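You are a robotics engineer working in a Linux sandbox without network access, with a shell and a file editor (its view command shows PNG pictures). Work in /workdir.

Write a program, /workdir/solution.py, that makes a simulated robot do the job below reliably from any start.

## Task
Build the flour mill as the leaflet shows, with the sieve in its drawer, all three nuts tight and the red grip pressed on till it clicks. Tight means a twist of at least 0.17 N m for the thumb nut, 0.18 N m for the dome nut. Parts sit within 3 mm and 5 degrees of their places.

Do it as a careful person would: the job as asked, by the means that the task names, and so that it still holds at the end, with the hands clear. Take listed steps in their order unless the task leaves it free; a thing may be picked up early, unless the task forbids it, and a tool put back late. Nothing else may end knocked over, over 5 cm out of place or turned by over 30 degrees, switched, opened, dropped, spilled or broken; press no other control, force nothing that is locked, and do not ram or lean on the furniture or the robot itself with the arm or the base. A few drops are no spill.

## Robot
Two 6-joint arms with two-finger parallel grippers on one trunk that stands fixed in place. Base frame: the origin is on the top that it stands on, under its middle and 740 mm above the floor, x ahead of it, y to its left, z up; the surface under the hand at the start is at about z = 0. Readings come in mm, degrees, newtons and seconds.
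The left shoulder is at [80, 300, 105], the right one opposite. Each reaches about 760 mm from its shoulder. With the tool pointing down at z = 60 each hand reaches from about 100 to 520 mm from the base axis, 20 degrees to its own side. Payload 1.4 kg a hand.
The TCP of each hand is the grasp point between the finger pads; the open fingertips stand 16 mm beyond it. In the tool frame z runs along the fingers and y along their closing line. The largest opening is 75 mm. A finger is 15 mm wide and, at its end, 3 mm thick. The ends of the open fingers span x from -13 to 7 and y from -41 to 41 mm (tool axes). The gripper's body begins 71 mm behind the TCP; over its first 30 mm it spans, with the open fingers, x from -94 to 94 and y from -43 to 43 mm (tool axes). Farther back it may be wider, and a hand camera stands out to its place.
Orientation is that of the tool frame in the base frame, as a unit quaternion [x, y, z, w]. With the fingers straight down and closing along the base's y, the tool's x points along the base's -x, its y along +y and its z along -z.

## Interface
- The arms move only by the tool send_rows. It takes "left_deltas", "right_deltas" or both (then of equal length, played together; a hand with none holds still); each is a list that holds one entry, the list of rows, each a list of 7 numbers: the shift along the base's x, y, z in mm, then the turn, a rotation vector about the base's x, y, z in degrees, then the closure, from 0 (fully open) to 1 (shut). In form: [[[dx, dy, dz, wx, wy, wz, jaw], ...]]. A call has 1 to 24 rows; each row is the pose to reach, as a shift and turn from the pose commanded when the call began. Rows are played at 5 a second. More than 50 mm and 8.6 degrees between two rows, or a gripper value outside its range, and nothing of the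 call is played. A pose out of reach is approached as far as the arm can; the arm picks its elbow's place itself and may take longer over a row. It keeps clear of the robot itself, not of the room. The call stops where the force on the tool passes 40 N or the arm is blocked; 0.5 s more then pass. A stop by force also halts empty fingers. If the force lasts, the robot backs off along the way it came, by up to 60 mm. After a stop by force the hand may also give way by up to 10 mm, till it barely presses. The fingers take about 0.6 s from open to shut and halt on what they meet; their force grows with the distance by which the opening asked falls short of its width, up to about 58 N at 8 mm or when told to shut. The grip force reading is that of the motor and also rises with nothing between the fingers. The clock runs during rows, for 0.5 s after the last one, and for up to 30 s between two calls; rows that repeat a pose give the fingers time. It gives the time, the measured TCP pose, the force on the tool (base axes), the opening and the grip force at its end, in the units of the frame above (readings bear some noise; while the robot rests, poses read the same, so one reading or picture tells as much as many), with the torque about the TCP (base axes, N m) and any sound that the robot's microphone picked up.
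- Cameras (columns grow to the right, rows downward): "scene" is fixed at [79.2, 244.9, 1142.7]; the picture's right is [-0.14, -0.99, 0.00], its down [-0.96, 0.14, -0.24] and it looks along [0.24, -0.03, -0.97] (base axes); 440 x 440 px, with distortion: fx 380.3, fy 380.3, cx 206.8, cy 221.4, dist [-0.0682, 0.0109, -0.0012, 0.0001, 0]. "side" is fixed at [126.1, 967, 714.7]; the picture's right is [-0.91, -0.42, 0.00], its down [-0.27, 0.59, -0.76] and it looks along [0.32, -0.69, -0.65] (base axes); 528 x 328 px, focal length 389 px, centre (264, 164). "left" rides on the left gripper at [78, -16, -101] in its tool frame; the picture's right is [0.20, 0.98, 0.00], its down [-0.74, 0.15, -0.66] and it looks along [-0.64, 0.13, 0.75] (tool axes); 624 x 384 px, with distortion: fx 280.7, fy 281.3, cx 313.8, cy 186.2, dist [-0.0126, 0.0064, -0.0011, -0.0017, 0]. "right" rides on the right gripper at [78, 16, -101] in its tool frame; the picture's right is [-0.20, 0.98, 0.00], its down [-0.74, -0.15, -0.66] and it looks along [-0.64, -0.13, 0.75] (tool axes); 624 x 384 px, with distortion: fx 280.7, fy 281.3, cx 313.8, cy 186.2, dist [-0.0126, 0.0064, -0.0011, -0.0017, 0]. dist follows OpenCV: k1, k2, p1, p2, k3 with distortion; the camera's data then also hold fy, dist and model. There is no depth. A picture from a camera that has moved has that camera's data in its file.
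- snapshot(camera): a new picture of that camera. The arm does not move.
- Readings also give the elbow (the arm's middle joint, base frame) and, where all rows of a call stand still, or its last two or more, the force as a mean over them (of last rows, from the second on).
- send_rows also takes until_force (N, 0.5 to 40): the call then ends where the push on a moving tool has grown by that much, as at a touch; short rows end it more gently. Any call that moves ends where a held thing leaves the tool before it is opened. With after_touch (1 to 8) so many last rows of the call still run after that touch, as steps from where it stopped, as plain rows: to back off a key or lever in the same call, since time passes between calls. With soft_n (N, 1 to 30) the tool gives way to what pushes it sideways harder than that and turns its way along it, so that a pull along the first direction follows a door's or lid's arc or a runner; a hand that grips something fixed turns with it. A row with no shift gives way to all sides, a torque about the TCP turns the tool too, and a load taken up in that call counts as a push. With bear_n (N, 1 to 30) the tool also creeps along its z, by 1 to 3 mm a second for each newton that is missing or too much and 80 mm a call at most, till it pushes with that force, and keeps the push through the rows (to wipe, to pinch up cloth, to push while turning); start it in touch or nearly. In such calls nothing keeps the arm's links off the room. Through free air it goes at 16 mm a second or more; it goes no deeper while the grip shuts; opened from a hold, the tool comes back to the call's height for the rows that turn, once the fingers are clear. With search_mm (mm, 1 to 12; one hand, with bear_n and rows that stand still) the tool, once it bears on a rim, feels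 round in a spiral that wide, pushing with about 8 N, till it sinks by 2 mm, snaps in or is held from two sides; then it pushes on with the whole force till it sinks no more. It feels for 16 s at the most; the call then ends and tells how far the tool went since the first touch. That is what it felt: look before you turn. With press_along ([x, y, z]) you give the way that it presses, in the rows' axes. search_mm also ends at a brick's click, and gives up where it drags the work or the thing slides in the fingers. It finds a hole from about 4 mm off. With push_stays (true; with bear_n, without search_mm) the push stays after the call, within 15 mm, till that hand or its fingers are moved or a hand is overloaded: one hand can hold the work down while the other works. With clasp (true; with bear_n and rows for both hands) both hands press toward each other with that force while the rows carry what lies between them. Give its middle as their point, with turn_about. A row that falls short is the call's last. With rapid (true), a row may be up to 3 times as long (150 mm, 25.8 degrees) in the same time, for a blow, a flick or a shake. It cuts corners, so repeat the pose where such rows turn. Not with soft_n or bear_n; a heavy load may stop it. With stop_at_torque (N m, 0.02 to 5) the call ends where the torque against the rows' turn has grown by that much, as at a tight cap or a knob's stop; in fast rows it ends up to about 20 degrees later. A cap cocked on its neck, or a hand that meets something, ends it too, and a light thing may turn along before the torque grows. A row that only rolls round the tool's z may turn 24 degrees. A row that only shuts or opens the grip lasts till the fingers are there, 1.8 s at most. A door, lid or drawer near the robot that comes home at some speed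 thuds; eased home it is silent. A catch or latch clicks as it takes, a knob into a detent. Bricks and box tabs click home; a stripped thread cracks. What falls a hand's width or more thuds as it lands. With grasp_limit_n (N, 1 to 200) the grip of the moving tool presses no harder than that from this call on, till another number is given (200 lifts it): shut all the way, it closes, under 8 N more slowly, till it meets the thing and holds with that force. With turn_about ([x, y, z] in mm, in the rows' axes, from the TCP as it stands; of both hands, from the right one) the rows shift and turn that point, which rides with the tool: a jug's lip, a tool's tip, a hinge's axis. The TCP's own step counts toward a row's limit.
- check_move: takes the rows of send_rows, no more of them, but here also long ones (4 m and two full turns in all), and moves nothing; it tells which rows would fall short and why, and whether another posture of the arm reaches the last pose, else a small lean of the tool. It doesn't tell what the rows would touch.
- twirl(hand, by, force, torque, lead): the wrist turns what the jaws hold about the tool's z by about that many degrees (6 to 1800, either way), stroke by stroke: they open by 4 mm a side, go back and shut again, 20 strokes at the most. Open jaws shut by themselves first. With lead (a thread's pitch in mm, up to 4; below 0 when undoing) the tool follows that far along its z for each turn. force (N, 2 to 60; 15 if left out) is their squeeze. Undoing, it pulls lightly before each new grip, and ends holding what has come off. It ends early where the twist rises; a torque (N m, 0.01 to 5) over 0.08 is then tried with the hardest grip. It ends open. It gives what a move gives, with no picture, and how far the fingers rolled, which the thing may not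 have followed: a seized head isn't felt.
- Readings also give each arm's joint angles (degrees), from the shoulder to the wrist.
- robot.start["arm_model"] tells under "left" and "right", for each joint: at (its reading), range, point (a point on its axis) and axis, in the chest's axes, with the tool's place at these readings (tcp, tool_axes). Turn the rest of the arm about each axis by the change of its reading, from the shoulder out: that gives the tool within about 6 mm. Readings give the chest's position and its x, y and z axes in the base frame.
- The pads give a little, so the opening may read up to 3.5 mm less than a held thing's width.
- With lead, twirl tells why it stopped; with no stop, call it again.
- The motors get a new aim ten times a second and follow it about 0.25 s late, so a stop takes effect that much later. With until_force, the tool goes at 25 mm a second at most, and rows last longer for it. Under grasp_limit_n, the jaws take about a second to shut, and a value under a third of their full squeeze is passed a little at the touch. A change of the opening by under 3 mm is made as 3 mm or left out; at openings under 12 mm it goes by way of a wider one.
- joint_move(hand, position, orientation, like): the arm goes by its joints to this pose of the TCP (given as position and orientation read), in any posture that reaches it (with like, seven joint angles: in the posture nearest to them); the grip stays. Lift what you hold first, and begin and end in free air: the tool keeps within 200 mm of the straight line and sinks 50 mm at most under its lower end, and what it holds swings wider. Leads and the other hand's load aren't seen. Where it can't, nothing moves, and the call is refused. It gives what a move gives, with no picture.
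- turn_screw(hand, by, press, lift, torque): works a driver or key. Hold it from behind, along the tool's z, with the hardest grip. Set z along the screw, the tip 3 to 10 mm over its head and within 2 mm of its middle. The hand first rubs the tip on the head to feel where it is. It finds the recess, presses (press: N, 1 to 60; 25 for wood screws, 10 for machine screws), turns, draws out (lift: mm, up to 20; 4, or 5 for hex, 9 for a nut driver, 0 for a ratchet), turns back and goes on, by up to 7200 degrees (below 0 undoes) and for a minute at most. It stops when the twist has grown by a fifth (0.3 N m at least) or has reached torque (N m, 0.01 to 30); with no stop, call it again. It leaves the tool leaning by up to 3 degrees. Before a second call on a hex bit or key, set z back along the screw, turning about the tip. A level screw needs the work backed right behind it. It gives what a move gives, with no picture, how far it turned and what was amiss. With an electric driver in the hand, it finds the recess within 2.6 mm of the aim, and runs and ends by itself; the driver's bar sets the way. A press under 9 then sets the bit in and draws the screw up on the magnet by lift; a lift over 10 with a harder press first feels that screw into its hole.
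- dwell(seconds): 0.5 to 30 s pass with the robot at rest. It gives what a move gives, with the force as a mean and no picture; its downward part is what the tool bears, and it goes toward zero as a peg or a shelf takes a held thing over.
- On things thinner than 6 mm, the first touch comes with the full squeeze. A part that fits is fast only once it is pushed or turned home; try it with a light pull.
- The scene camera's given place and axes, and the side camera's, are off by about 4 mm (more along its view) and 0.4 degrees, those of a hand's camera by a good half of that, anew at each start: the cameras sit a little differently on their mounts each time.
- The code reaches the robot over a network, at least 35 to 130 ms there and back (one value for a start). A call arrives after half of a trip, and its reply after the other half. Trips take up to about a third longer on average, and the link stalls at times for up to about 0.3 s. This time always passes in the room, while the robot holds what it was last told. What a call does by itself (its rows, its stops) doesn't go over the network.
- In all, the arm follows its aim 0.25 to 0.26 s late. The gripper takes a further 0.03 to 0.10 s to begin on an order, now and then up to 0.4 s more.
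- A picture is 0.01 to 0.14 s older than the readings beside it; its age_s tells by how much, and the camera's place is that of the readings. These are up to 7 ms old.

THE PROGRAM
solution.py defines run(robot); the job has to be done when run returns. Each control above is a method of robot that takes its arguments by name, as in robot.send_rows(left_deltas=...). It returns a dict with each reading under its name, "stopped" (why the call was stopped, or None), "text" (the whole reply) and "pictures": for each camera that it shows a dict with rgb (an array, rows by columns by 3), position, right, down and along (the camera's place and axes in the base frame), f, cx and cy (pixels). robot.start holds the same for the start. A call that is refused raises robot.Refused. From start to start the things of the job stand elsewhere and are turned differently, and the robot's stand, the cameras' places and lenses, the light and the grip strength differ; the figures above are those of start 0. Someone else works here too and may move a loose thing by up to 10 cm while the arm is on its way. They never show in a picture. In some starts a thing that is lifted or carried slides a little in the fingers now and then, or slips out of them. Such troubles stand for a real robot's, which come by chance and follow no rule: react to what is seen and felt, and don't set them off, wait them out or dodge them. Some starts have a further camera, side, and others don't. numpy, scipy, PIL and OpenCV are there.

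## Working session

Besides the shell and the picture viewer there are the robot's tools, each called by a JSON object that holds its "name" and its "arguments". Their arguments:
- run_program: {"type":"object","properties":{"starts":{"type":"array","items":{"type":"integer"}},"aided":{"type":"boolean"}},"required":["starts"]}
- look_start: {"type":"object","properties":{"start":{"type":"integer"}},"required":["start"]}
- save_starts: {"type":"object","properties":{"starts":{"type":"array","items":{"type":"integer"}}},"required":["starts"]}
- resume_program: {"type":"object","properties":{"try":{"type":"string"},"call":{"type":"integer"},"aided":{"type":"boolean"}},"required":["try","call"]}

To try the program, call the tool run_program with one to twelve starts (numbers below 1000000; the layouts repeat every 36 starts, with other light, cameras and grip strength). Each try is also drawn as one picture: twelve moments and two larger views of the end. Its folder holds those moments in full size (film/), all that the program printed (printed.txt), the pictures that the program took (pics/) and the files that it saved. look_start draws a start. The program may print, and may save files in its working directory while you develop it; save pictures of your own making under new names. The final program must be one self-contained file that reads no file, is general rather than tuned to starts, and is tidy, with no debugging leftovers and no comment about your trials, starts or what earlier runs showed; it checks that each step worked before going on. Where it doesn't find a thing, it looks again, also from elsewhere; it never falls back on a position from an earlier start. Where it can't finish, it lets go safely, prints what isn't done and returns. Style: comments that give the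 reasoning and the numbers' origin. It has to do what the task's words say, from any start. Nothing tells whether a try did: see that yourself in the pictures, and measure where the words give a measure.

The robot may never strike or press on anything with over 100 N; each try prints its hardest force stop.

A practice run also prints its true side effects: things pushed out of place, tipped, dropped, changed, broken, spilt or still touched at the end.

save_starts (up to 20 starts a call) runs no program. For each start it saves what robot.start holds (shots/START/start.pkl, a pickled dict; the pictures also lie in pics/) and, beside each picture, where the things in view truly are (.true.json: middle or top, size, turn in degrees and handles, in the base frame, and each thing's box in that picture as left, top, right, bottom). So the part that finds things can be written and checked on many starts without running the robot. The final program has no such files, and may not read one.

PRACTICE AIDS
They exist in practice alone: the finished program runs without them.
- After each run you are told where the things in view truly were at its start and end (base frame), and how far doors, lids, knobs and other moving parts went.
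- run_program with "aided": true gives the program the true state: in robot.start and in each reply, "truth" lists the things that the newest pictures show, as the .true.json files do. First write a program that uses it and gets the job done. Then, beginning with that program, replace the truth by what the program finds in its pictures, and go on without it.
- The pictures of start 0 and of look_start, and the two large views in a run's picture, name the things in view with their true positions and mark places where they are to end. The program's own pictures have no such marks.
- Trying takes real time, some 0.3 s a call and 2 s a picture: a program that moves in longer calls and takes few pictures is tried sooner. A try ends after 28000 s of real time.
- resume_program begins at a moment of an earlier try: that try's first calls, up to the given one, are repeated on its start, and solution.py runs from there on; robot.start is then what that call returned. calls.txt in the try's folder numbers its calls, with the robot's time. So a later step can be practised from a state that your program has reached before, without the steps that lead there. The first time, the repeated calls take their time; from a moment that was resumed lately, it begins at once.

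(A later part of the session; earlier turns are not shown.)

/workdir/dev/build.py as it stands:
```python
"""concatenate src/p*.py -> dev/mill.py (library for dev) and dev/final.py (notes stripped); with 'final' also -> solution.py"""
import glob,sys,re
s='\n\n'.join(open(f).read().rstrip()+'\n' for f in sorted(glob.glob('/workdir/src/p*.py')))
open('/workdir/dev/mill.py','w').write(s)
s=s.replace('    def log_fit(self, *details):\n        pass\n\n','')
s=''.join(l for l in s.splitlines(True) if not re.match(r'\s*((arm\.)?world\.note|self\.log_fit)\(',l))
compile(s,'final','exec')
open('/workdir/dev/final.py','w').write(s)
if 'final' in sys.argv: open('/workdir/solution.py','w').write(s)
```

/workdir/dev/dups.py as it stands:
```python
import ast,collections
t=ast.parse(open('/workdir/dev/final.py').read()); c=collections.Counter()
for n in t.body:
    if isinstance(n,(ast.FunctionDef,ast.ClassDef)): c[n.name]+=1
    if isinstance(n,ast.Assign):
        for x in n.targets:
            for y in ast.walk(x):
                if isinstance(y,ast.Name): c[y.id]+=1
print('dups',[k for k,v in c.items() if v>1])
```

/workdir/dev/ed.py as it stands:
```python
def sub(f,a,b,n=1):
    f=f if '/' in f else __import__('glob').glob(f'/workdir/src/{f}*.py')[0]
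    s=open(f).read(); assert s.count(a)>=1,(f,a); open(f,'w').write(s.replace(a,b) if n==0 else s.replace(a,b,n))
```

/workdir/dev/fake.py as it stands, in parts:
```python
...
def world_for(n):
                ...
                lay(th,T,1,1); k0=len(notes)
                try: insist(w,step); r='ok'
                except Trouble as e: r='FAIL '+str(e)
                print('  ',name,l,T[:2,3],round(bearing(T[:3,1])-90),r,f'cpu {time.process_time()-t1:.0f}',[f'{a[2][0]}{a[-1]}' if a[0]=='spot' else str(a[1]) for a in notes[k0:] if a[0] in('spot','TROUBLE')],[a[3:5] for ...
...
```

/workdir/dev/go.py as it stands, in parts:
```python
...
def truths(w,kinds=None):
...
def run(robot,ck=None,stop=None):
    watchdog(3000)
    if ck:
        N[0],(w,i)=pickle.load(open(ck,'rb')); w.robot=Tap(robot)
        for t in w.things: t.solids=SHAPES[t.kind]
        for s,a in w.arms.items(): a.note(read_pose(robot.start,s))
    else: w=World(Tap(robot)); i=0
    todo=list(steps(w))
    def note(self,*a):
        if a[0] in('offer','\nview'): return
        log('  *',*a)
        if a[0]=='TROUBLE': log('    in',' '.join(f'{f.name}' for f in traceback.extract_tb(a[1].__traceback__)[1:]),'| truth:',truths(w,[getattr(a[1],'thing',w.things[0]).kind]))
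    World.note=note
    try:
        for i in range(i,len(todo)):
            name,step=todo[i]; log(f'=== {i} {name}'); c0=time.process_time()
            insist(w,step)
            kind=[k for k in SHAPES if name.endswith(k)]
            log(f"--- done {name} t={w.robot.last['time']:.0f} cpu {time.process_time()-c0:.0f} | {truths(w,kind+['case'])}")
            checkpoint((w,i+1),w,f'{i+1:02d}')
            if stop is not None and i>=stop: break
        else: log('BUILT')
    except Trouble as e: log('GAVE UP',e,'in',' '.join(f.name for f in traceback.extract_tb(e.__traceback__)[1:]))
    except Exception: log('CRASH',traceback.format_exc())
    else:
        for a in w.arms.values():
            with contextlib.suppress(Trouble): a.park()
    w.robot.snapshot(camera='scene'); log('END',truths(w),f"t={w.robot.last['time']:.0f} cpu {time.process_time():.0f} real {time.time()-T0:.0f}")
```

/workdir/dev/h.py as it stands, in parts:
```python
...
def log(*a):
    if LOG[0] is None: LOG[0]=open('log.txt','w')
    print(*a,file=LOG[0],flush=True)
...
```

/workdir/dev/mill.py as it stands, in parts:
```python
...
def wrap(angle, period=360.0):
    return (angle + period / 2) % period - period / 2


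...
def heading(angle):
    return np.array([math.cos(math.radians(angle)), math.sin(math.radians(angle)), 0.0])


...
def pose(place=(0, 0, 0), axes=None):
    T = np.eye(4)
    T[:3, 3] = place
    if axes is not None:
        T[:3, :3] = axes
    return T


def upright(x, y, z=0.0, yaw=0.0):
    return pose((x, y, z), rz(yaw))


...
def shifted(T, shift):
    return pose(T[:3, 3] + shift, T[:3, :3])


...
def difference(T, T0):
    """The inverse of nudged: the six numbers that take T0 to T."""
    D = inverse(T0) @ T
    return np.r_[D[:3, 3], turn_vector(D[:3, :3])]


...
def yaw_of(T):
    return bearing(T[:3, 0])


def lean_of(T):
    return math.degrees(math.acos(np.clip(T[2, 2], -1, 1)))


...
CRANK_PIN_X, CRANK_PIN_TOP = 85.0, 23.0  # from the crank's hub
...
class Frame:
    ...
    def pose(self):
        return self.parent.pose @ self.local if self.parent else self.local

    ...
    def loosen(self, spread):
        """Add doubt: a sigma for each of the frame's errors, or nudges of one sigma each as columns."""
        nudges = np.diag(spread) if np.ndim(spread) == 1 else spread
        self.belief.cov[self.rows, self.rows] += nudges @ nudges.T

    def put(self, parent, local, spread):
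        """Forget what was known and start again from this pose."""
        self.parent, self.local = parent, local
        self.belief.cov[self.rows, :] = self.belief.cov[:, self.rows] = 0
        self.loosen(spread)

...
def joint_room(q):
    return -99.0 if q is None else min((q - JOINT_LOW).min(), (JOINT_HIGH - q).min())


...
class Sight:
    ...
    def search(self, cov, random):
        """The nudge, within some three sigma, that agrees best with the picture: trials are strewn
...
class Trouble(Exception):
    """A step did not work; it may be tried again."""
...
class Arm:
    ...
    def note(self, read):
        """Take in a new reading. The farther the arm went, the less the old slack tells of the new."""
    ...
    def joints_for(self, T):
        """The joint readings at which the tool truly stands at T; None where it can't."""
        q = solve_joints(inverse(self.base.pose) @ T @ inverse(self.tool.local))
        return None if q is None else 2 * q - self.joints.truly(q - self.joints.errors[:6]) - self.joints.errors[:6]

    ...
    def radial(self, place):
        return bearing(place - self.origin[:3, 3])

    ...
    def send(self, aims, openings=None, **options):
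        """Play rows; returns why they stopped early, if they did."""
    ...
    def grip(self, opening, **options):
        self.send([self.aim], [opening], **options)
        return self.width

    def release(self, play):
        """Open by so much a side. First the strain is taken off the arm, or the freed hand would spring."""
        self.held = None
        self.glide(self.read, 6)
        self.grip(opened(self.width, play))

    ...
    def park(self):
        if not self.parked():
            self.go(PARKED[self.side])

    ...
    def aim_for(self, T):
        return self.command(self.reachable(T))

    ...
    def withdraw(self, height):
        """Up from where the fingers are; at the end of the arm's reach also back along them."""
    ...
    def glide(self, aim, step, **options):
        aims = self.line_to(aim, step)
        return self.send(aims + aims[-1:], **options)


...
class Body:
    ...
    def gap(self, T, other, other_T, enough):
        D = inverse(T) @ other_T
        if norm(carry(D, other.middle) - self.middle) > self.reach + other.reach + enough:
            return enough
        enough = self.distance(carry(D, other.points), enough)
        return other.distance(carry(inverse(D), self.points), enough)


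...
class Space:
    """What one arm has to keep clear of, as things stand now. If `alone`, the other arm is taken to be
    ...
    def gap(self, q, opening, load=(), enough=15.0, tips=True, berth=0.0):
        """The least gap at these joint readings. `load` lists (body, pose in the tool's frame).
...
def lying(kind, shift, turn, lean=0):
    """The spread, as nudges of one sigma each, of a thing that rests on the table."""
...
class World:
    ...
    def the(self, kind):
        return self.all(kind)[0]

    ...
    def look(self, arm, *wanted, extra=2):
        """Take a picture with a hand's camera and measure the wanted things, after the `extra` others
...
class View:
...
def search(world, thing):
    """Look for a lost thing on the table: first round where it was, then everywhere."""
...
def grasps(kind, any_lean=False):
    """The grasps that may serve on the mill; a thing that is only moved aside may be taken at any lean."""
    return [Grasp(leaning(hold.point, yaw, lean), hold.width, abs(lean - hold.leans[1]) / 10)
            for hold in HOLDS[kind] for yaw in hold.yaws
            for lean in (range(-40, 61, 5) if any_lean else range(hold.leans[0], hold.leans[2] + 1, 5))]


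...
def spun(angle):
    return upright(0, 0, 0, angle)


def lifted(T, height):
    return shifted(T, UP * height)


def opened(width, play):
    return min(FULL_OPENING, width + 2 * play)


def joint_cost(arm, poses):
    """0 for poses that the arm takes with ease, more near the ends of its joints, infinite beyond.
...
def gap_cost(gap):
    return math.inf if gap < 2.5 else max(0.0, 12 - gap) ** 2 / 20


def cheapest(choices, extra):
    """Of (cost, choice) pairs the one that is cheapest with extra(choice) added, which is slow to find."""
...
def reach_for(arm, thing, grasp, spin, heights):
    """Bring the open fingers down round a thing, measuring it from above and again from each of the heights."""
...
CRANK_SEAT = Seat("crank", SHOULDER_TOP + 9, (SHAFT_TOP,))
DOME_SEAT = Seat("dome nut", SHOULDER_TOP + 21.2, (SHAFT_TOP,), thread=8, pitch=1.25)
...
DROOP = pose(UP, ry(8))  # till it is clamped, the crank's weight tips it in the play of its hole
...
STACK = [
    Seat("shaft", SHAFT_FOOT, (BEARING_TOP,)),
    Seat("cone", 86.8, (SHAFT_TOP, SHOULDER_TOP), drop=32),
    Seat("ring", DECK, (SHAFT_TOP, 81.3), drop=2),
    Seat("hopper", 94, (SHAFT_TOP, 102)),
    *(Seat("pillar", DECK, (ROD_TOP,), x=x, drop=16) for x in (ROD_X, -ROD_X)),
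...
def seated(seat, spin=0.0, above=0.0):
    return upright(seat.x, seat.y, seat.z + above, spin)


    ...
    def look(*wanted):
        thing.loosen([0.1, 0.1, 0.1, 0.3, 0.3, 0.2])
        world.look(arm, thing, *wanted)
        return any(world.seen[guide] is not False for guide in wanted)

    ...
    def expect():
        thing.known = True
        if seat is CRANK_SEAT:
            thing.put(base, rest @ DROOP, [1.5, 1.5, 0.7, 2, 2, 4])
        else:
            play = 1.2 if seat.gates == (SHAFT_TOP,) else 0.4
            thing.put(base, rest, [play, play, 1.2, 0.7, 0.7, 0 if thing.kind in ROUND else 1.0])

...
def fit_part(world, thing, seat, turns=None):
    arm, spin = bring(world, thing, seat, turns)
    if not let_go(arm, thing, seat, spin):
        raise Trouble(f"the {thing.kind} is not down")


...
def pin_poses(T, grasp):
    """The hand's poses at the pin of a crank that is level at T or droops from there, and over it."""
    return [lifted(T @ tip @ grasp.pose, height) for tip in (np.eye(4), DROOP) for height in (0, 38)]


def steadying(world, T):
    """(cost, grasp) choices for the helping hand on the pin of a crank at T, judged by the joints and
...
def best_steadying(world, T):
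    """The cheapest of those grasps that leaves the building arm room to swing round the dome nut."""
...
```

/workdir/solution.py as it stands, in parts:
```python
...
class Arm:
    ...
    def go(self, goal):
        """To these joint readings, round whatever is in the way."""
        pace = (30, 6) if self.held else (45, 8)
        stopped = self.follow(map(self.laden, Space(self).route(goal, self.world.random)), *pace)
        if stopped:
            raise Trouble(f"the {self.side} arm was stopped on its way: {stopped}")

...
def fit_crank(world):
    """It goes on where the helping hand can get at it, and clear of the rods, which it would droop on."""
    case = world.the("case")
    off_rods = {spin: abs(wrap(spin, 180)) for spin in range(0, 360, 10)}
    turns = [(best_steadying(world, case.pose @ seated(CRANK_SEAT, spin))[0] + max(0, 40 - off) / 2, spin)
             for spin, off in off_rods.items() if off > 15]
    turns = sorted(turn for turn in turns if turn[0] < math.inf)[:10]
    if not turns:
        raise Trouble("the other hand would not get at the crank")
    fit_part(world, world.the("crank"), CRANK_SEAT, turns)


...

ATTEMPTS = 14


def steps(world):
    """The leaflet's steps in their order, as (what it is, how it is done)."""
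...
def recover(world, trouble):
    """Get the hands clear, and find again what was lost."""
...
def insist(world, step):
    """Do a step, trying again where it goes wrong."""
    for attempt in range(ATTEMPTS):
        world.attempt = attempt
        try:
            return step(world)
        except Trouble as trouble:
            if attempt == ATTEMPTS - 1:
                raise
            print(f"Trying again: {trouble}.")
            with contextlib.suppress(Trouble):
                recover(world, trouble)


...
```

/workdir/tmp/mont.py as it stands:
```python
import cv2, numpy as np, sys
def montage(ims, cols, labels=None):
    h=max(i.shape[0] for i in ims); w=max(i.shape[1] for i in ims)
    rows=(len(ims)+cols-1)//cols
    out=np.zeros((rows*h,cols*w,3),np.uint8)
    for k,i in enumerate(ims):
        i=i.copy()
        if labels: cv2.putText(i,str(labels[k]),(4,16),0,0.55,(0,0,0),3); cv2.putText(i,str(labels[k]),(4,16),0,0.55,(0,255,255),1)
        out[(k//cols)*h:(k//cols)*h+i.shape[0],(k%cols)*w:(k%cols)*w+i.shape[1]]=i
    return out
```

```bash
cd /workdir; export PYTHONPATH=$PYTHONPATH:/workdir/tmp:/workdir/dev:/workdir/src OMP_NUM_THREADS=1; grep -n "JOINT_LOW\|JOINT_HIGH" src/p20*.py src/p30*.py | head; cat > tmp/st.py <<'E'
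from fake import *
World.note=lambda *a:None
w=world_for(13); case=w.the('case')
for t in w.things:
    if t.kind not in('case','leaflet','rack'): t.known=False
def build(T):
    case.put(None,T,lying('case',1,1)); un=list(w.things)
    for seat in STACK[:-1]:
        t=next(t for t in un if t.kind==seat.kind); un.remove(t); t.put(case,seated(seat),np.ones(6)); t.known=True
h=w.helper
def margin(T,g):
    out=heading(h.radial(T[:3,3]))
    for m in range(0,80,2):
        if min(joint_room(h.joints_for(shifted(P,out*m))) for P in pin_poses(T,g))<0.5: return m
    return 80
for x,y,yaw in [(374,353,-128),(357,351,-132),(390,390,-122),(400,400,-122)]:
    build(upright(x,y,0,yaw)); print(x,y,'across',round(math.hypot(x-80,y+300)))
    for spin in range(20,110,10):
        T=case.pose@seated(CRANK_SEAT,spin); c,g=best_steadying(w,T)
        print('  ',spin,round(c,1),g and (round(180-lean_of(g.pose)),round(yaw_of(T@g.pose)),margin(T,g),h.joints_for(pin_poses(T,g)[1])), len([1 for c,g in steadying(w,T) if c<1e9]))
E
python tmp/st.py; cat runs/057_start229/pics/738_right.json | head -c 700
```

```text
src/p30_frames.py:102:JOINT_LOW = np.array([-148.0, -88, 2, -88, -88, -118])
src/p30_frames.py:103:JOINT_HIGH = np.array([148.0, 118, 175, 88, 88, 118])
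src/p30_frames.py:141:    return -99.0 if q is None else min((q - JOINT_LOW).min(), (JOINT_HIGH - q).min())
374 353 across 716
   20 14.3 (75, -78, 16, array([52.6, 47.4, 39.5, 24. , 47.3, 16.8])) 10
   30 10.1 (75, -83, 22, array([52.2, 45.1, 44.1, 20. , 43. , 14.4])) 9
   40 9.7 (75, -88, 24, array([51.9, 44.4, 45.7, 17.7, 38.5, 12.3])) 8
   50 9.4 (75, -93, 24, array([52. , 45. , 45.1, 16.6, 33.7, 10.3])) 6
   60 9.1 (75, -98, 20, array([52.3, 46.7, 42.3, 16.6, 28.7,  8.4])) 4
   70 8.8 (75, -103, 14, array([52.9, 49.8, 36.8, 18.2, 23.3,  6.6])) 4
   80 8.5 (75, -108, 4, array([53.8, 55.8, 25.8, 22.7, 17.6,  4.9])) 3
   90 inf None 0
   100 inf None 0
357 351 across 707
   20 14.9 (75, -82, 40, array([55.5, 38.8, 55.3, 14.5, 40.8, 13.4])) 10
   30 9.5 (75, -72, 8, array([52. , 51.6, 31. , 31.7, 53.4, 21. ])) 11
   40 9.2 (75, -77, 14, array([51.5, 48.4, 37.5, 26. , 49.2, 18. ])) 10
   50 8.8 (75, -82, 18, array([51.2, 47.3, 39.9, 22.6, 44.8, 15.4])) 9
   60 8.5 (75, -87, 16, array([51.3, 47.7, 39.7, 20.8, 40.1, 13. ])) 7
   70 8.2 (75, -92, 14, array([51.7, 49.4, 37. , 20.5, 35. , 10.8])) 5
   80 7.9 (75, -97, 8, array([52.4, 52.7, 31.2, 21.9, 29.5,  8.7])) 4
   90 12.7 (75, -117, 12, array([57.5, 50.3, 36.3, 16.9,  5.3,  1.4])) 2
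   100 inf None 0
390 390 across 756
   20 16.7 (75, -102, 18, array([58.3, 47.8, 40.7, 15.9, 19. ,  5.3])) 3
   30 16.4 (75, -107, 16, array([58.3, 48.6, 39.2, 16.1, 14.2,  3.9])) 3
   40 16.0 (75, -112, 10, array([58.4, 51.5, 34.1, 18.1,  9.3,  2.5])) 2
   50 15.5 (75, -117, 2, array([58.7, 58.9, 19.8, 24.8,  4.1,  1.1])) 1
   60 inf None 0
   70 inf None 0
   80 inf None 0
   90 inf None 0
   100 inf None 0
400 400 across 770
   20 16.9 (75, -102, 4, array([58. , 56.4, 24.4, 23.5, 19.3,  5.4])) 3
   30 16.5 (75, -107, 2, array([58. , 58.8, 19.9, 25.3, 14.5,  4. ])) 2
   40 inf None 0
   50 inf None 0
   60 inf None 0
   70 inf None 0
   80 inf None 0
   90 inf None 0
   100 inf None 0
{"position": [360.2, 187.1, 200.1], "right": [-0.755, 0.5633, 0.3357], "down": [-0.0201, -0.5316, 0.8467], "along": [0.6555, 0.6326, 0.4126], "f": 280.7, "cx": 313.8, "cy": 186.2, "fy": 281.3, "dist": [-0.0126, 0.0064, -0.0011, -0.0017, 0], "model": "radial", "age_s": 0.074}
```

View /workdir/runs/057_start229/pics/738_right.png

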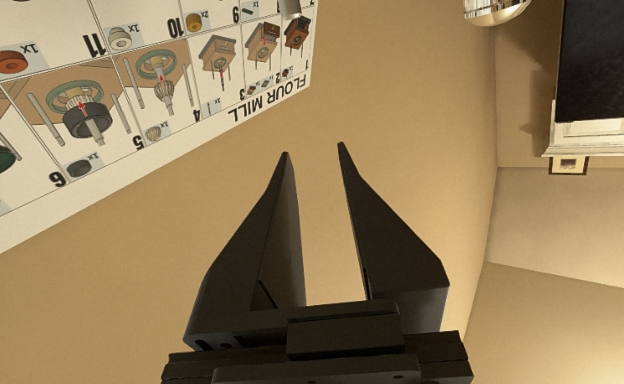

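```bash
cd /workdir; for s in 230 243 245; do echo "== $s"; ls runs/057_start$s/pics/*.png | xargs -n1 basename | sort -n | grep -n scene | tr '\n' ' '; ls runs/057_start$s/pics/*.png | wc -l; done; ls runs/057_start230/pics/*.png | xargs -n1 basename | sort -n | tr '\n' ' ' | cut -c1-2500; sed -n '/^def learn_from/,/^def /p' src/p62_find.py; cat dev/mo.py
```

```text
== 230
3:000_scene.png 14:026_scene.png 91:310_scene.png 102:337_scene.png 113:366_scene.png 124:397_scene.png 283
== 243
3:000_scene.png 14:026_scene.png 241:951_scene.png 247
== 245
3:000_scene.png 14:026_scene.png 243:1029_scene.png 254
000_left.png 000_right.png 000_scene.png 000_side.png 005_right.png 008_right.png 010_right.png 013_right.png 015_left.png 018_left.png 020_left.png 023_left.png 025_left.png 026_scene.png 031_left.png 033_left.png 035_left.png 039_left.png 041_left.png 044_left.png 046_left.png 050_left.png 057_left.png 061_left.png 070_right.png 072_right.png 074_right.png 081_right.png 084_right.png 088_right.png 090_right.png 098_left.png 100_left.png 102_left.png 108_left.png 110_left.png 114_left.png 117_left.png 121_left.png 123_left.png 125_left.png 129_left.png 131_left.png 133_left.png 141_left.png 146_left.png 148_left.png 150_left.png 154_left.png 156_left.png 159_left.png 161_left.png 169_left.png 171_left.png 173_left.png 185_left.png 189_left.png 191_left.png 193_left.png 202_left.png 204_left.png 206_left.png 209_left.png 216_left.png 220_left.png 225_left.png 228_left.png 230_left.png 233_left.png 235_left.png 237_left.png 240_left.png 242_left.png 248_left.png 256_left.png 260_left.png 265_left.png 267_left.png 269_left.png 272_left.png 274_left.png 277_left.png 280_left.png 290_left.png 298_left.png 302_left.png 304_left.png 305_left.png 307_left.png 309_left.png 310_scene.png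 315_left.png 317_left.png 319_left.png 322_left.png 324_left.png 328_left.png 330_left.png 331_left.png 334_left.png 336_left.png 337_scene.png 342_left.png 344_left.png 346_left.png 351_left.png 353_left.png 357_left.png 360_left.png 361_left.png 363_left.png 365_left.png 366_scene.png 371_left.png 373_left.png 375_left.png 382_left.png 384_left.png 388_left.png 391_left.png 392_left.png 394_left.png 396_left.png 397_scene.png 402_left.png 404_left.png 406_left.png 411_left.png 413_left.png 417_left.png 423_right.png 425_right.png 427_right.png 433_right.png 435_right.png 437_right.png 440_right.png 444_right.png 453_right.png 457_right.png 461_right.png 469_left.png 471_left.png 473_left.png 475_left.png 477_left.png 479_left.png 481_left.png 490_left.png 494_left.png 499_left.png 501_left.png 503_left.png 511_left.png 513_left.png 515_left.png 519_left.png 527_left.png 532_left.png 536_left.png 538_left.png 540_left.png 543_left.png 545_left.png 547_left.png 549_left.png 551_left.png 556_left.png 561_left.png 566_left.png 570_left.png 576_right.png 578_right.png 580_right.png 583_right.png 585_right.png 587_right.png 595_right.png 601_left.png 603_left.png 605_left.png 608_left.png 610_left.png 612_left.png 615_left.png 619_left.png 623_left.png 628_left.png 630_left.png 635_lef
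def learn_from(world, views, things):
    """Measure the things in all views, those that show largest first: they are the hardest to mistake.
    Tells for each in how many more views it was seen than missed."""
    def size(view, thing):
        body = body_of(thing.kind)
        points = carry(thing.pose, body.points[::len(body.points) // 30 + 1])
        local = carry(inverse(view.at), points)
        share = ((local[:, 2] > 0) & view.picture.inside(view.picture.project(local))).mean()
        return share * min(body.reach, 110) * view.picture.focal[0] / norm(local, axis=1).mean()

    def shown(view):
        return sorted(((size(view, t), n, t) for n, t in enumerate(things) if t.known), reverse=True)

    votes = collections.Counter()
    for view in sorted(views, key=lambda v: (v.eye is not world.overhead, -sum(s for s, _, _ in shown(v)))):
        with view.recalled():
            world.note("\nview", views.index(view))
            for pixels, _, thing in shown(view):
                if pixels > 6:
                    votes[thing] += {True: 1, False: -1, None: 0}[world.measure(view.picture, view.eye, thing)]
    for view in views:
        with view.recalled():
            pass
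    return votes


def find_clutter(world, views):
"""mo.py run cols scale n1 n2 ... -> tmp/m.png montage of overlays (ov/) ; prefix r for raw pics"""
import sys,glob,cv2; sys.path.insert(0,'/workdir/tmp')
from mont import montage
d=sorted(glob.glob('/workdir/runs/*'))[-1] if sys.argv[1]=='-' else glob.glob(f'/workdir/runs/{sys.argv[1]}*')[0]
cols=int(sys.argv[2]); sc=float(sys.argv[3]); ims=[]; L=sys.argv[4:]
for n in L:
    if n[0]=='r':
        f=glob.glob(f'{d}/pics/{int(n[1:]):03d}_*.png')[0]; im=cv2.imread(f); im=cv2.resize(im,None,fx=2,fy=2,interpolation=cv2.INTER_CUBIC)
        if 'left' in f or 'right' in f: im=im[::-1,::-1]
    else: im=cv2.imread(f'{d}/ov/{int(n):04d}.jpg')
    ims.append(cv2.resize(im,None,fx=sc,fy=sc,interpolation=cv2.INTER_AREA))
cv2.imwrite('/workdir/tmp/m.png',montage(ims,cols,L))
```

```bash
cd /workdir; export PYTHONPATH=$PYTHONPATH:/workdir/tmp:/workdir/dev:/workdir/src OMP_NUM_THREADS=1; ls runs/057_start243/pics/*.png | xargs -n1 basename | sort -n | tail -14 | tr '\n' ' '; ls runs/057_start245/pics/*.png | xargs -n1 basename | sort -n | tail -20 | tr '\n' ' '; python dev/mo.py 057_start230 3 0.42 r298 r302 r304 r324 r328 r330 r411 r413 r417
```

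```text
925_right.png 933_right.png 940_right.png 942_right.png 943_right.png 948_left.png 950_left.png 951_scene.png 957_left.png 959_left.png 961_left.png 964_left.png 966_left.png 976_left.png 1006_left.png 1009_left.png 1014_left.png 1021_left.png 1023_left.png 1024_left.png 1026_left.png 1028_left.png 1029_scene.png 1035_left.png 1037_left.png 1039_left.png 1042_left.png 1044_left.png 1054_left.png 1056_left.png 1059_left.png 1061_left.png 1062_left.png 1068_left.png 
```

View /workdir/tmp/m.png

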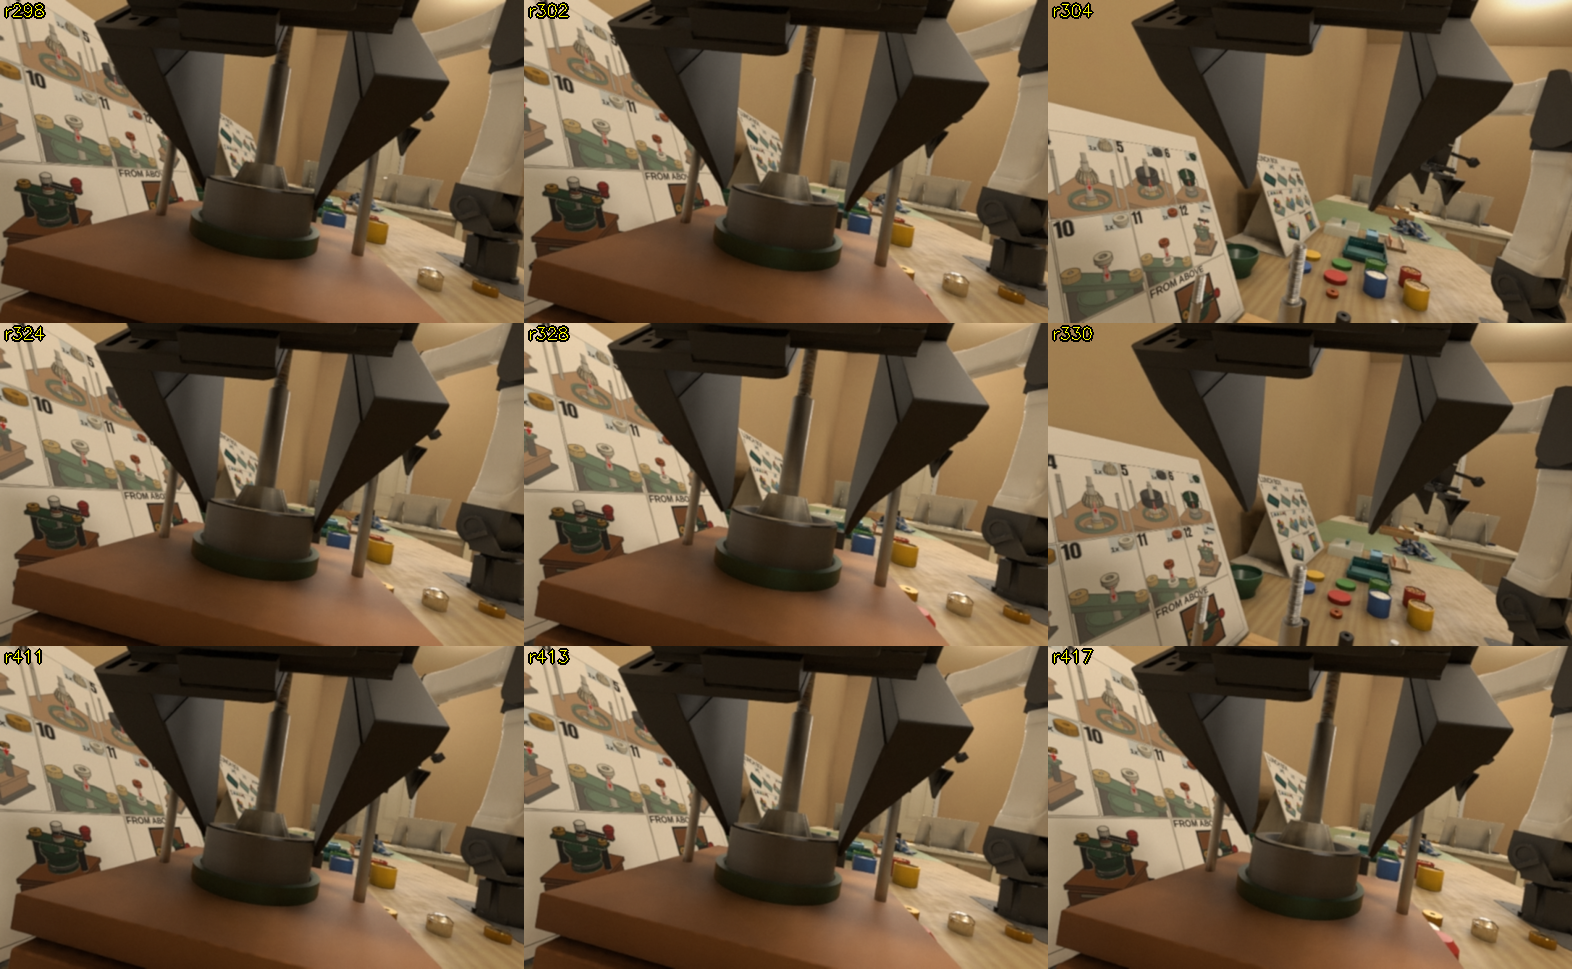

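```bash
cd /workdir; export PYTHONPATH=$PYTHONPATH:/workdir/tmp:/workdir/dev:/workdir/src OMP_NUM_THREADS=1; python dev/mo.py 057_start243 3 0.42 r933 r940 r942 r957 r961 r966; cp tmp/m.png tmp/m1.png; python dev/mo.py 057_start245 3 0.42 r1014 r1021 r1023 r1044 r1054 r1068; python -c "
import cv2,numpy as np
cv2.imwrite('tmp/m.png',np.vstack([cv2.imread('tmp/m1.png'),cv2.imread('tmp/m.png')]))"
```

```text
(no output)
```

View /workdir/tmp/m.png

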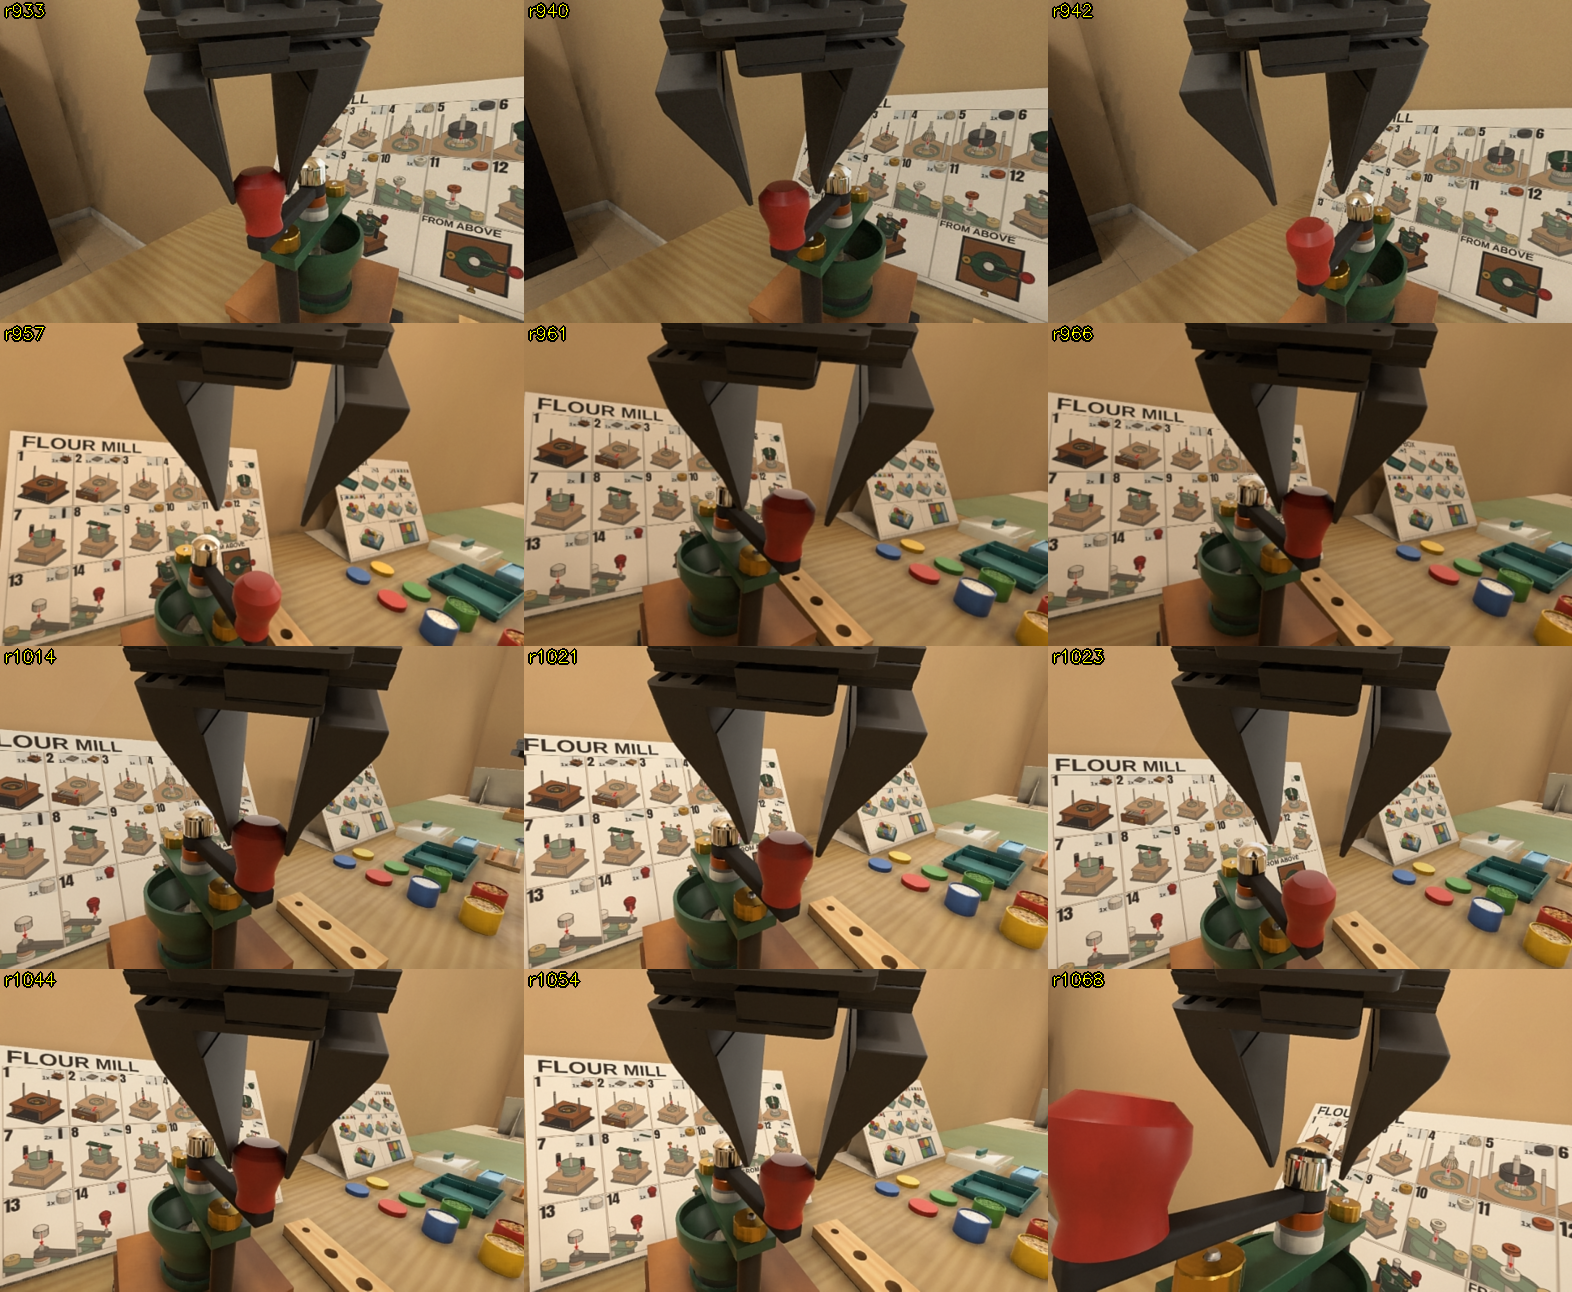

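```bash
cd /workdir; export PYTHONPATH=$PYTHONPATH:/workdir/tmp:/workdir/dev:/workdir/src OMP_NUM_THREADS=1; cat > tmp/e2.py <<'E'
from ed import sub
sub('p80','''    off = difference(thing.local, rest)
    world.note("seated", seen, off)
    if not seen and search(world, thing):
        raise Trouble(f"the {thing.kind} has fallen off")
    if not seen:  # it was on its way down and is not on the table: its neighbours hide it
        expect()
        return True
''','''    if not seen and not search(world, thing):  # it was on its way down and is not on the table: it is hidden
        expect()
        return True
    if thing.parent is not base:
        raise Trouble(f"the {thing.kind} has fallen off")
    off = difference(thing.local, rest)
    world.note("seated", seen, off)
''')
sub('p87','''    arm.glide(aim, 8)
''','''    arm.glide(aim, 8)
    crank.loosen([0, 0, 0, 0, 0, 3])  # it swings at the least push from the side
''')
sub('p87','''    """The cheapest of those grasps that leaves the building arm room to swing round the dome nut."""
''','''    """The cheapest of those grasps that leaves the building arm room to swing round the dome nut. The
    helping arm is all but stretched out there and may turn out shorter, so reach to spare counts."""
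''')
sub('p87','''            cost += {5: 0, 4: 2, 3: 6}.get(clear, math.inf)
''','''            short = sum(min(joint_room(helper.joints_for(shifted(at, outward * spare))) for at in pin_poses(T, grasp)) < 1
                        for spare in (10, 20))
            cost += {5: 0, 4: 2, 3: 6}.get(clear, math.inf) + 4 * short
''')
sub('p87','''    space = Space(helper, without, alone=True)
''','''    space, outward = Space(helper, without, alone=True), heading(helper.radial(T[:3, 3]))
''')
sub('p87','''def fit_crank(world):
    """It goes on where the helping hand can get at it, and clear of the rods, which it would droop on."""
''','''def crank_turns(world):
    """(cost, spin) choices where the helping hand gets at the crank, and clear of the rods, which it
    would droop on."""
''')
sub('p87','''    fit_part(world, world.the("crank"), CRANK_SEAT, turns)
''','''    return turns


def fit_crank(world):
    fit_part(world, world.the("crank"), CRANK_SEAT, crank_turns(world))


def swing_crank(world):
    """Take the loose crank by its pin and bring it round to one of those turns, without passing a rod."""
    arm, case, crank = world.builder, world.the("case"), world.the("crank")
    space, start = Space(arm, [crank]), yaw_of(crank.local)

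    def arc(grasp, turn):
        return [case.pose @ spun(part) @ crank.local @ grasp.pose for part in np.linspace(0, turn, int(abs(turn) / 5) + 2)]

    def extra(choice):
        poses = arc(*choice)
        cost, qs = joint_cost(arm, poses + [lifted(poses[end], 35) for end in (0, -1)])
        return cost if cost == math.inf else cost + gap_cost(min(space.gap(q, opened(choice[0].width, 8)) for q in qs))

    at_pin = [grasp for grasp in grasps("crank") if grasp.pose[0, 3] > CRANK_PIN_X / 2]
    _, choice = cheapest([(cost + grasp.cost, (grasp, wrap(spin) - start)) for cost, spin in crank_turns(world)
                          for grasp in at_pin if wrap(spin) * start > 0], extra)
    if choice is None:
        raise Trouble("neither hand gets at the crank")
    take_pin(arm, crank, choice[0])
    arm.send([arm.aim_for(T) for T in arc(*choice)])
    crank.put(case, spun(choice[1]) @ crank.local, [1, 1, 0.5, 2, 3, 4])
    arm.release(6)
    arm.withdraw(20)
    world.look(arm, crank)
    arm.withdraw(25)


def take_pin(arm, crank, grasp):
    reach_for(arm, crank, grasp, 0, (20, 8))
    if not 4 < arm.grip(0) < 11:
        raise Trouble("the fingers missed the crank's pin")
''')
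sub('p87','''        raise Trouble("the other hand can't get at the crank")
''','''        swing_crank(world)
        raise Trouble("the other hand could not get at the crank")
''')
sub('p87','''    reach_for(helper, crank, grasp, 0, (20, 8))
    if not 4 < helper.grip(0) < 11:
        raise Trouble("the fingers missed the crank's pin")
''','''    take_pin(helper, crank, grasp)
''')
E
python tmp/e2.py; python dev/build.py; python dev/lint.py; python dev/dups.py; cat > tmp/sw.py <<'E'
from fake import *
World.note=lambda s,*a:print('   ',*a)
w=world_for(13); case=w.the('case')
for t in w.things:
    if t.kind not in('case','leaflet','rack'): t.known=False
def build(T,spin):
    case.put(None,T,lying('case',1,1)); un=list(w.things)
    for seat in STACK[:-1]:
        t=next(t for t in un if t.kind==seat.kind); un.remove(t); t.put(case,seated(seat,0,8*(seat is DOME_SEAT)),np.ones(6)); t.known=True
    w.the('crank').put(case,seated(CRANK_SEAT,spin)@DROOP,np.ones(6))
import mill
def tp(arm,crank,grasp): reach_for(arm,crank,grasp,0,(20,8)); print('  take',round(180-lean_of(grasp.pose)),round(yaw_of(grasp.pose)))
mill.take_pin=tp
for x,y,yaw,spin in [(374,353,-128,95),(374,353,-128,130),(390,390,-122,70),(376,48,-173,150),(376,48,-173,-30),(372,26,-88,100)]:
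    build(upright(x,y,0,yaw),spin); t0=time.time()
    try: swing_crank(w); print(x,y,spin,'->',round(yaw_of(w.the('crank').local)),time.time()-t0)
    except Trouble as e: print(x,y,spin,e)
    w.builder.park()
E
python tmp/sw.py
```

```text
long 2872 122 short = sum(min(joint_room(helper.joints_for(shifted(at, outward * spare))) for at in pin_poses(T, grasp)) < 1
long 2903 123 return [case.pose @ spun(part) @ crank.local @ grasp.pose for part in np.linspace(0, turn, int(abs(turn) / 5) + 2)]
unused local edges eye
undefined set()
3272 lines
dups ['SHAPES']
    crank turns [[ 9.4  9.7 12.8 13.1 15.1 16.5 25.5]
 [50.  40.  70.  60.  30.  80.  20. ]]
  take 35 -150
374 353 95 -> 50 2.2192468643188477
    crank turns [[ 9.4  9.7 12.8 13.1 15.1 16.5 25.5]
 [50.  40.  70.  60.  30.  80.  20. ]]
  take 40 -150
374 353 130 -> 50 2.7911951541900635
    crank turns [[23.5 24.  25.4 27.6]
 [50.  40.  30.  20. ]]
  take 30 -120
390 390 70 -> 50 1.493194580078125
    crank turns [[  2.1   2.2   2.2   2.3   2.3   2.4   2.4   2.6   2.6   3. ]
 [100.  120.   90.  110.   80.  130.   70.  140.   60.   50. ]]
  take 45 180
376 48 150 -> 100 11.594088077545166
    crank turns [[  2.1   2.2   2.2   2.3   2.3   2.4   2.4   2.6   2.6   3. ]
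 [100.  120.   90.  110.   80.  130.   70.  140.   60.   50. ]]
376 48 -30 neither hand gets at the crank
    crank turns [[  2.3   2.5   2.7   2.9   2.9   3.2   3.3   5.    5.2   5.8]
 [ 40.   50.   60.  320.   70.   80.  310.   90.  100.  300. ]]
  take 45 150
372 26 100 -> 60 12.00362777709961
```

```bash
cd /workdir; export PYTHONPATH=$PYTHONPATH:/workdir/tmp:/workdir/dev:/workdir/src OMP_NUM_THREADS=1; cat > tmp/e3.py <<'E'
from ed import sub
sub('p87','''            short = sum(min(joint_room(helper.joints_for(shifted(at, outward * spare))) for at in pin_poses(T, grasp)) < 1
                        for spare in (10, 20))
            cost += {5: 0, 4: 2, 3: 6}.get(clear, math.inf) + 4 * short
''','''            cost += {5: 0, 4: 2, 3: 6}.get(clear, math.inf)
            for spare in (6, 12, 20):
                farther = pin_poses(shifted(T, outward * spare), grasp)
                cost += 4 * any(joint_room(helper.joints_for(at)) < 1 for at in farther)
''')
sub('p87','''        return [case.pose @ spun(part) @ crank.local @ grasp.pose for part in np.linspace(0, turn, int(abs(turn) / 5) + 2)]
''','''        parts = np.linspace(0, turn, int(abs(turn) / 5) + 2)
        return [case.pose @ spun(part) @ crank.local @ grasp.pose for part in parts]
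''')
sub('p87','if turn[0] < math.inf)[:10]','if turn[0] < math.inf)')
sub('p87','CRANK_SEAT, crank_turns(world))','CRANK_SEAT, crank_turns(world)[:10])')
sub('p95','''ATTEMPTS = 14
''','''ATTEMPTS = 14
# A fit or a plan that breaks down in its numbers counts as a failed attempt too.
SETBACKS = (Trouble, ArithmeticError, LookupError, TypeError, ValueError)
''')
sub('p95','except Trouble as trouble','except SETBACKS as trouble',0)
sub('p95','contextlib.suppress(Trouble)','contextlib.suppress(*SETBACKS)',0)
sub('/workdir/dev/go.py','''            insist(w,step)
''','''            if name=='tightening the dome nut' and os.getcwd()[-3:] in('265','254'):
                keep=mill.crank_turns; now=yaw_of(w.the('crank').local); mill.crank_turns=lambda w:[(0,now+(20 if abs(now)<90 else -20)*np.sign(now))]
                try: swing_crank(w); log('SWUNG',round(now),'->',round(yaw_of(w.the('crank').local)),truths(w,['crank','dome nut']))
                except Trouble as e: log('SWING FAILED',e); recover(w,e)
                mill.crank_turns=keep
            insist(w,step)
''')
E
python tmp/e3.py; python dev/build.py; python dev/lint.py; (timeout 300 python dev/fake.py 16 -v > tmp/f1.txt 2>&1 &  timeout 300 python dev/fake.py 6 -v > tmp/f2.txt 2>&1; wait); for f in tmp/f1.txt tmp/f2.txt; do grep -A1 "crank turns\|TROUBLE\|steady" $f | cut -c1-200; tail -n 1 $f | cut -c1-300; done; printf "import sys; sys.path.insert(0,'/workdir/dev')\nimport go\ndef run(robot): go.run(robot)\n" > solution.py
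```

```text
unused local edges eye
undefined set()
3276 lines
    crank turns [[15.7 19.3 22.  23.9 27.3]
 [40.  50.  30.  60.  20. ]]
--
    steady 75 -113
    stroke 35 42 -48
16 OK cpu 47 sim 981 calls 565 pics 214 relays [] sites [] 0 hard [] ['the crank 9'] 
    crank turns [[  2.4   2.6   2.8   3.3   3.7   4.7   5.    6.6   7.3   7.8   8.5   8.6  12.1  12.4  12.7  13.9  18. ]
 [ 40.   50.   60.  320.  310.   70.  300.  290.   30.  330.  280.   80.   20.  340.  270.  260.  250. ]]
--
    steady 75 -55
    stroke 45 55 -60
6 OK cpu 53 sim 1035 calls 586 pics 222 relays [] sites [] 0 hard [] ['the drawer 12', 'the crank 11'] 
```

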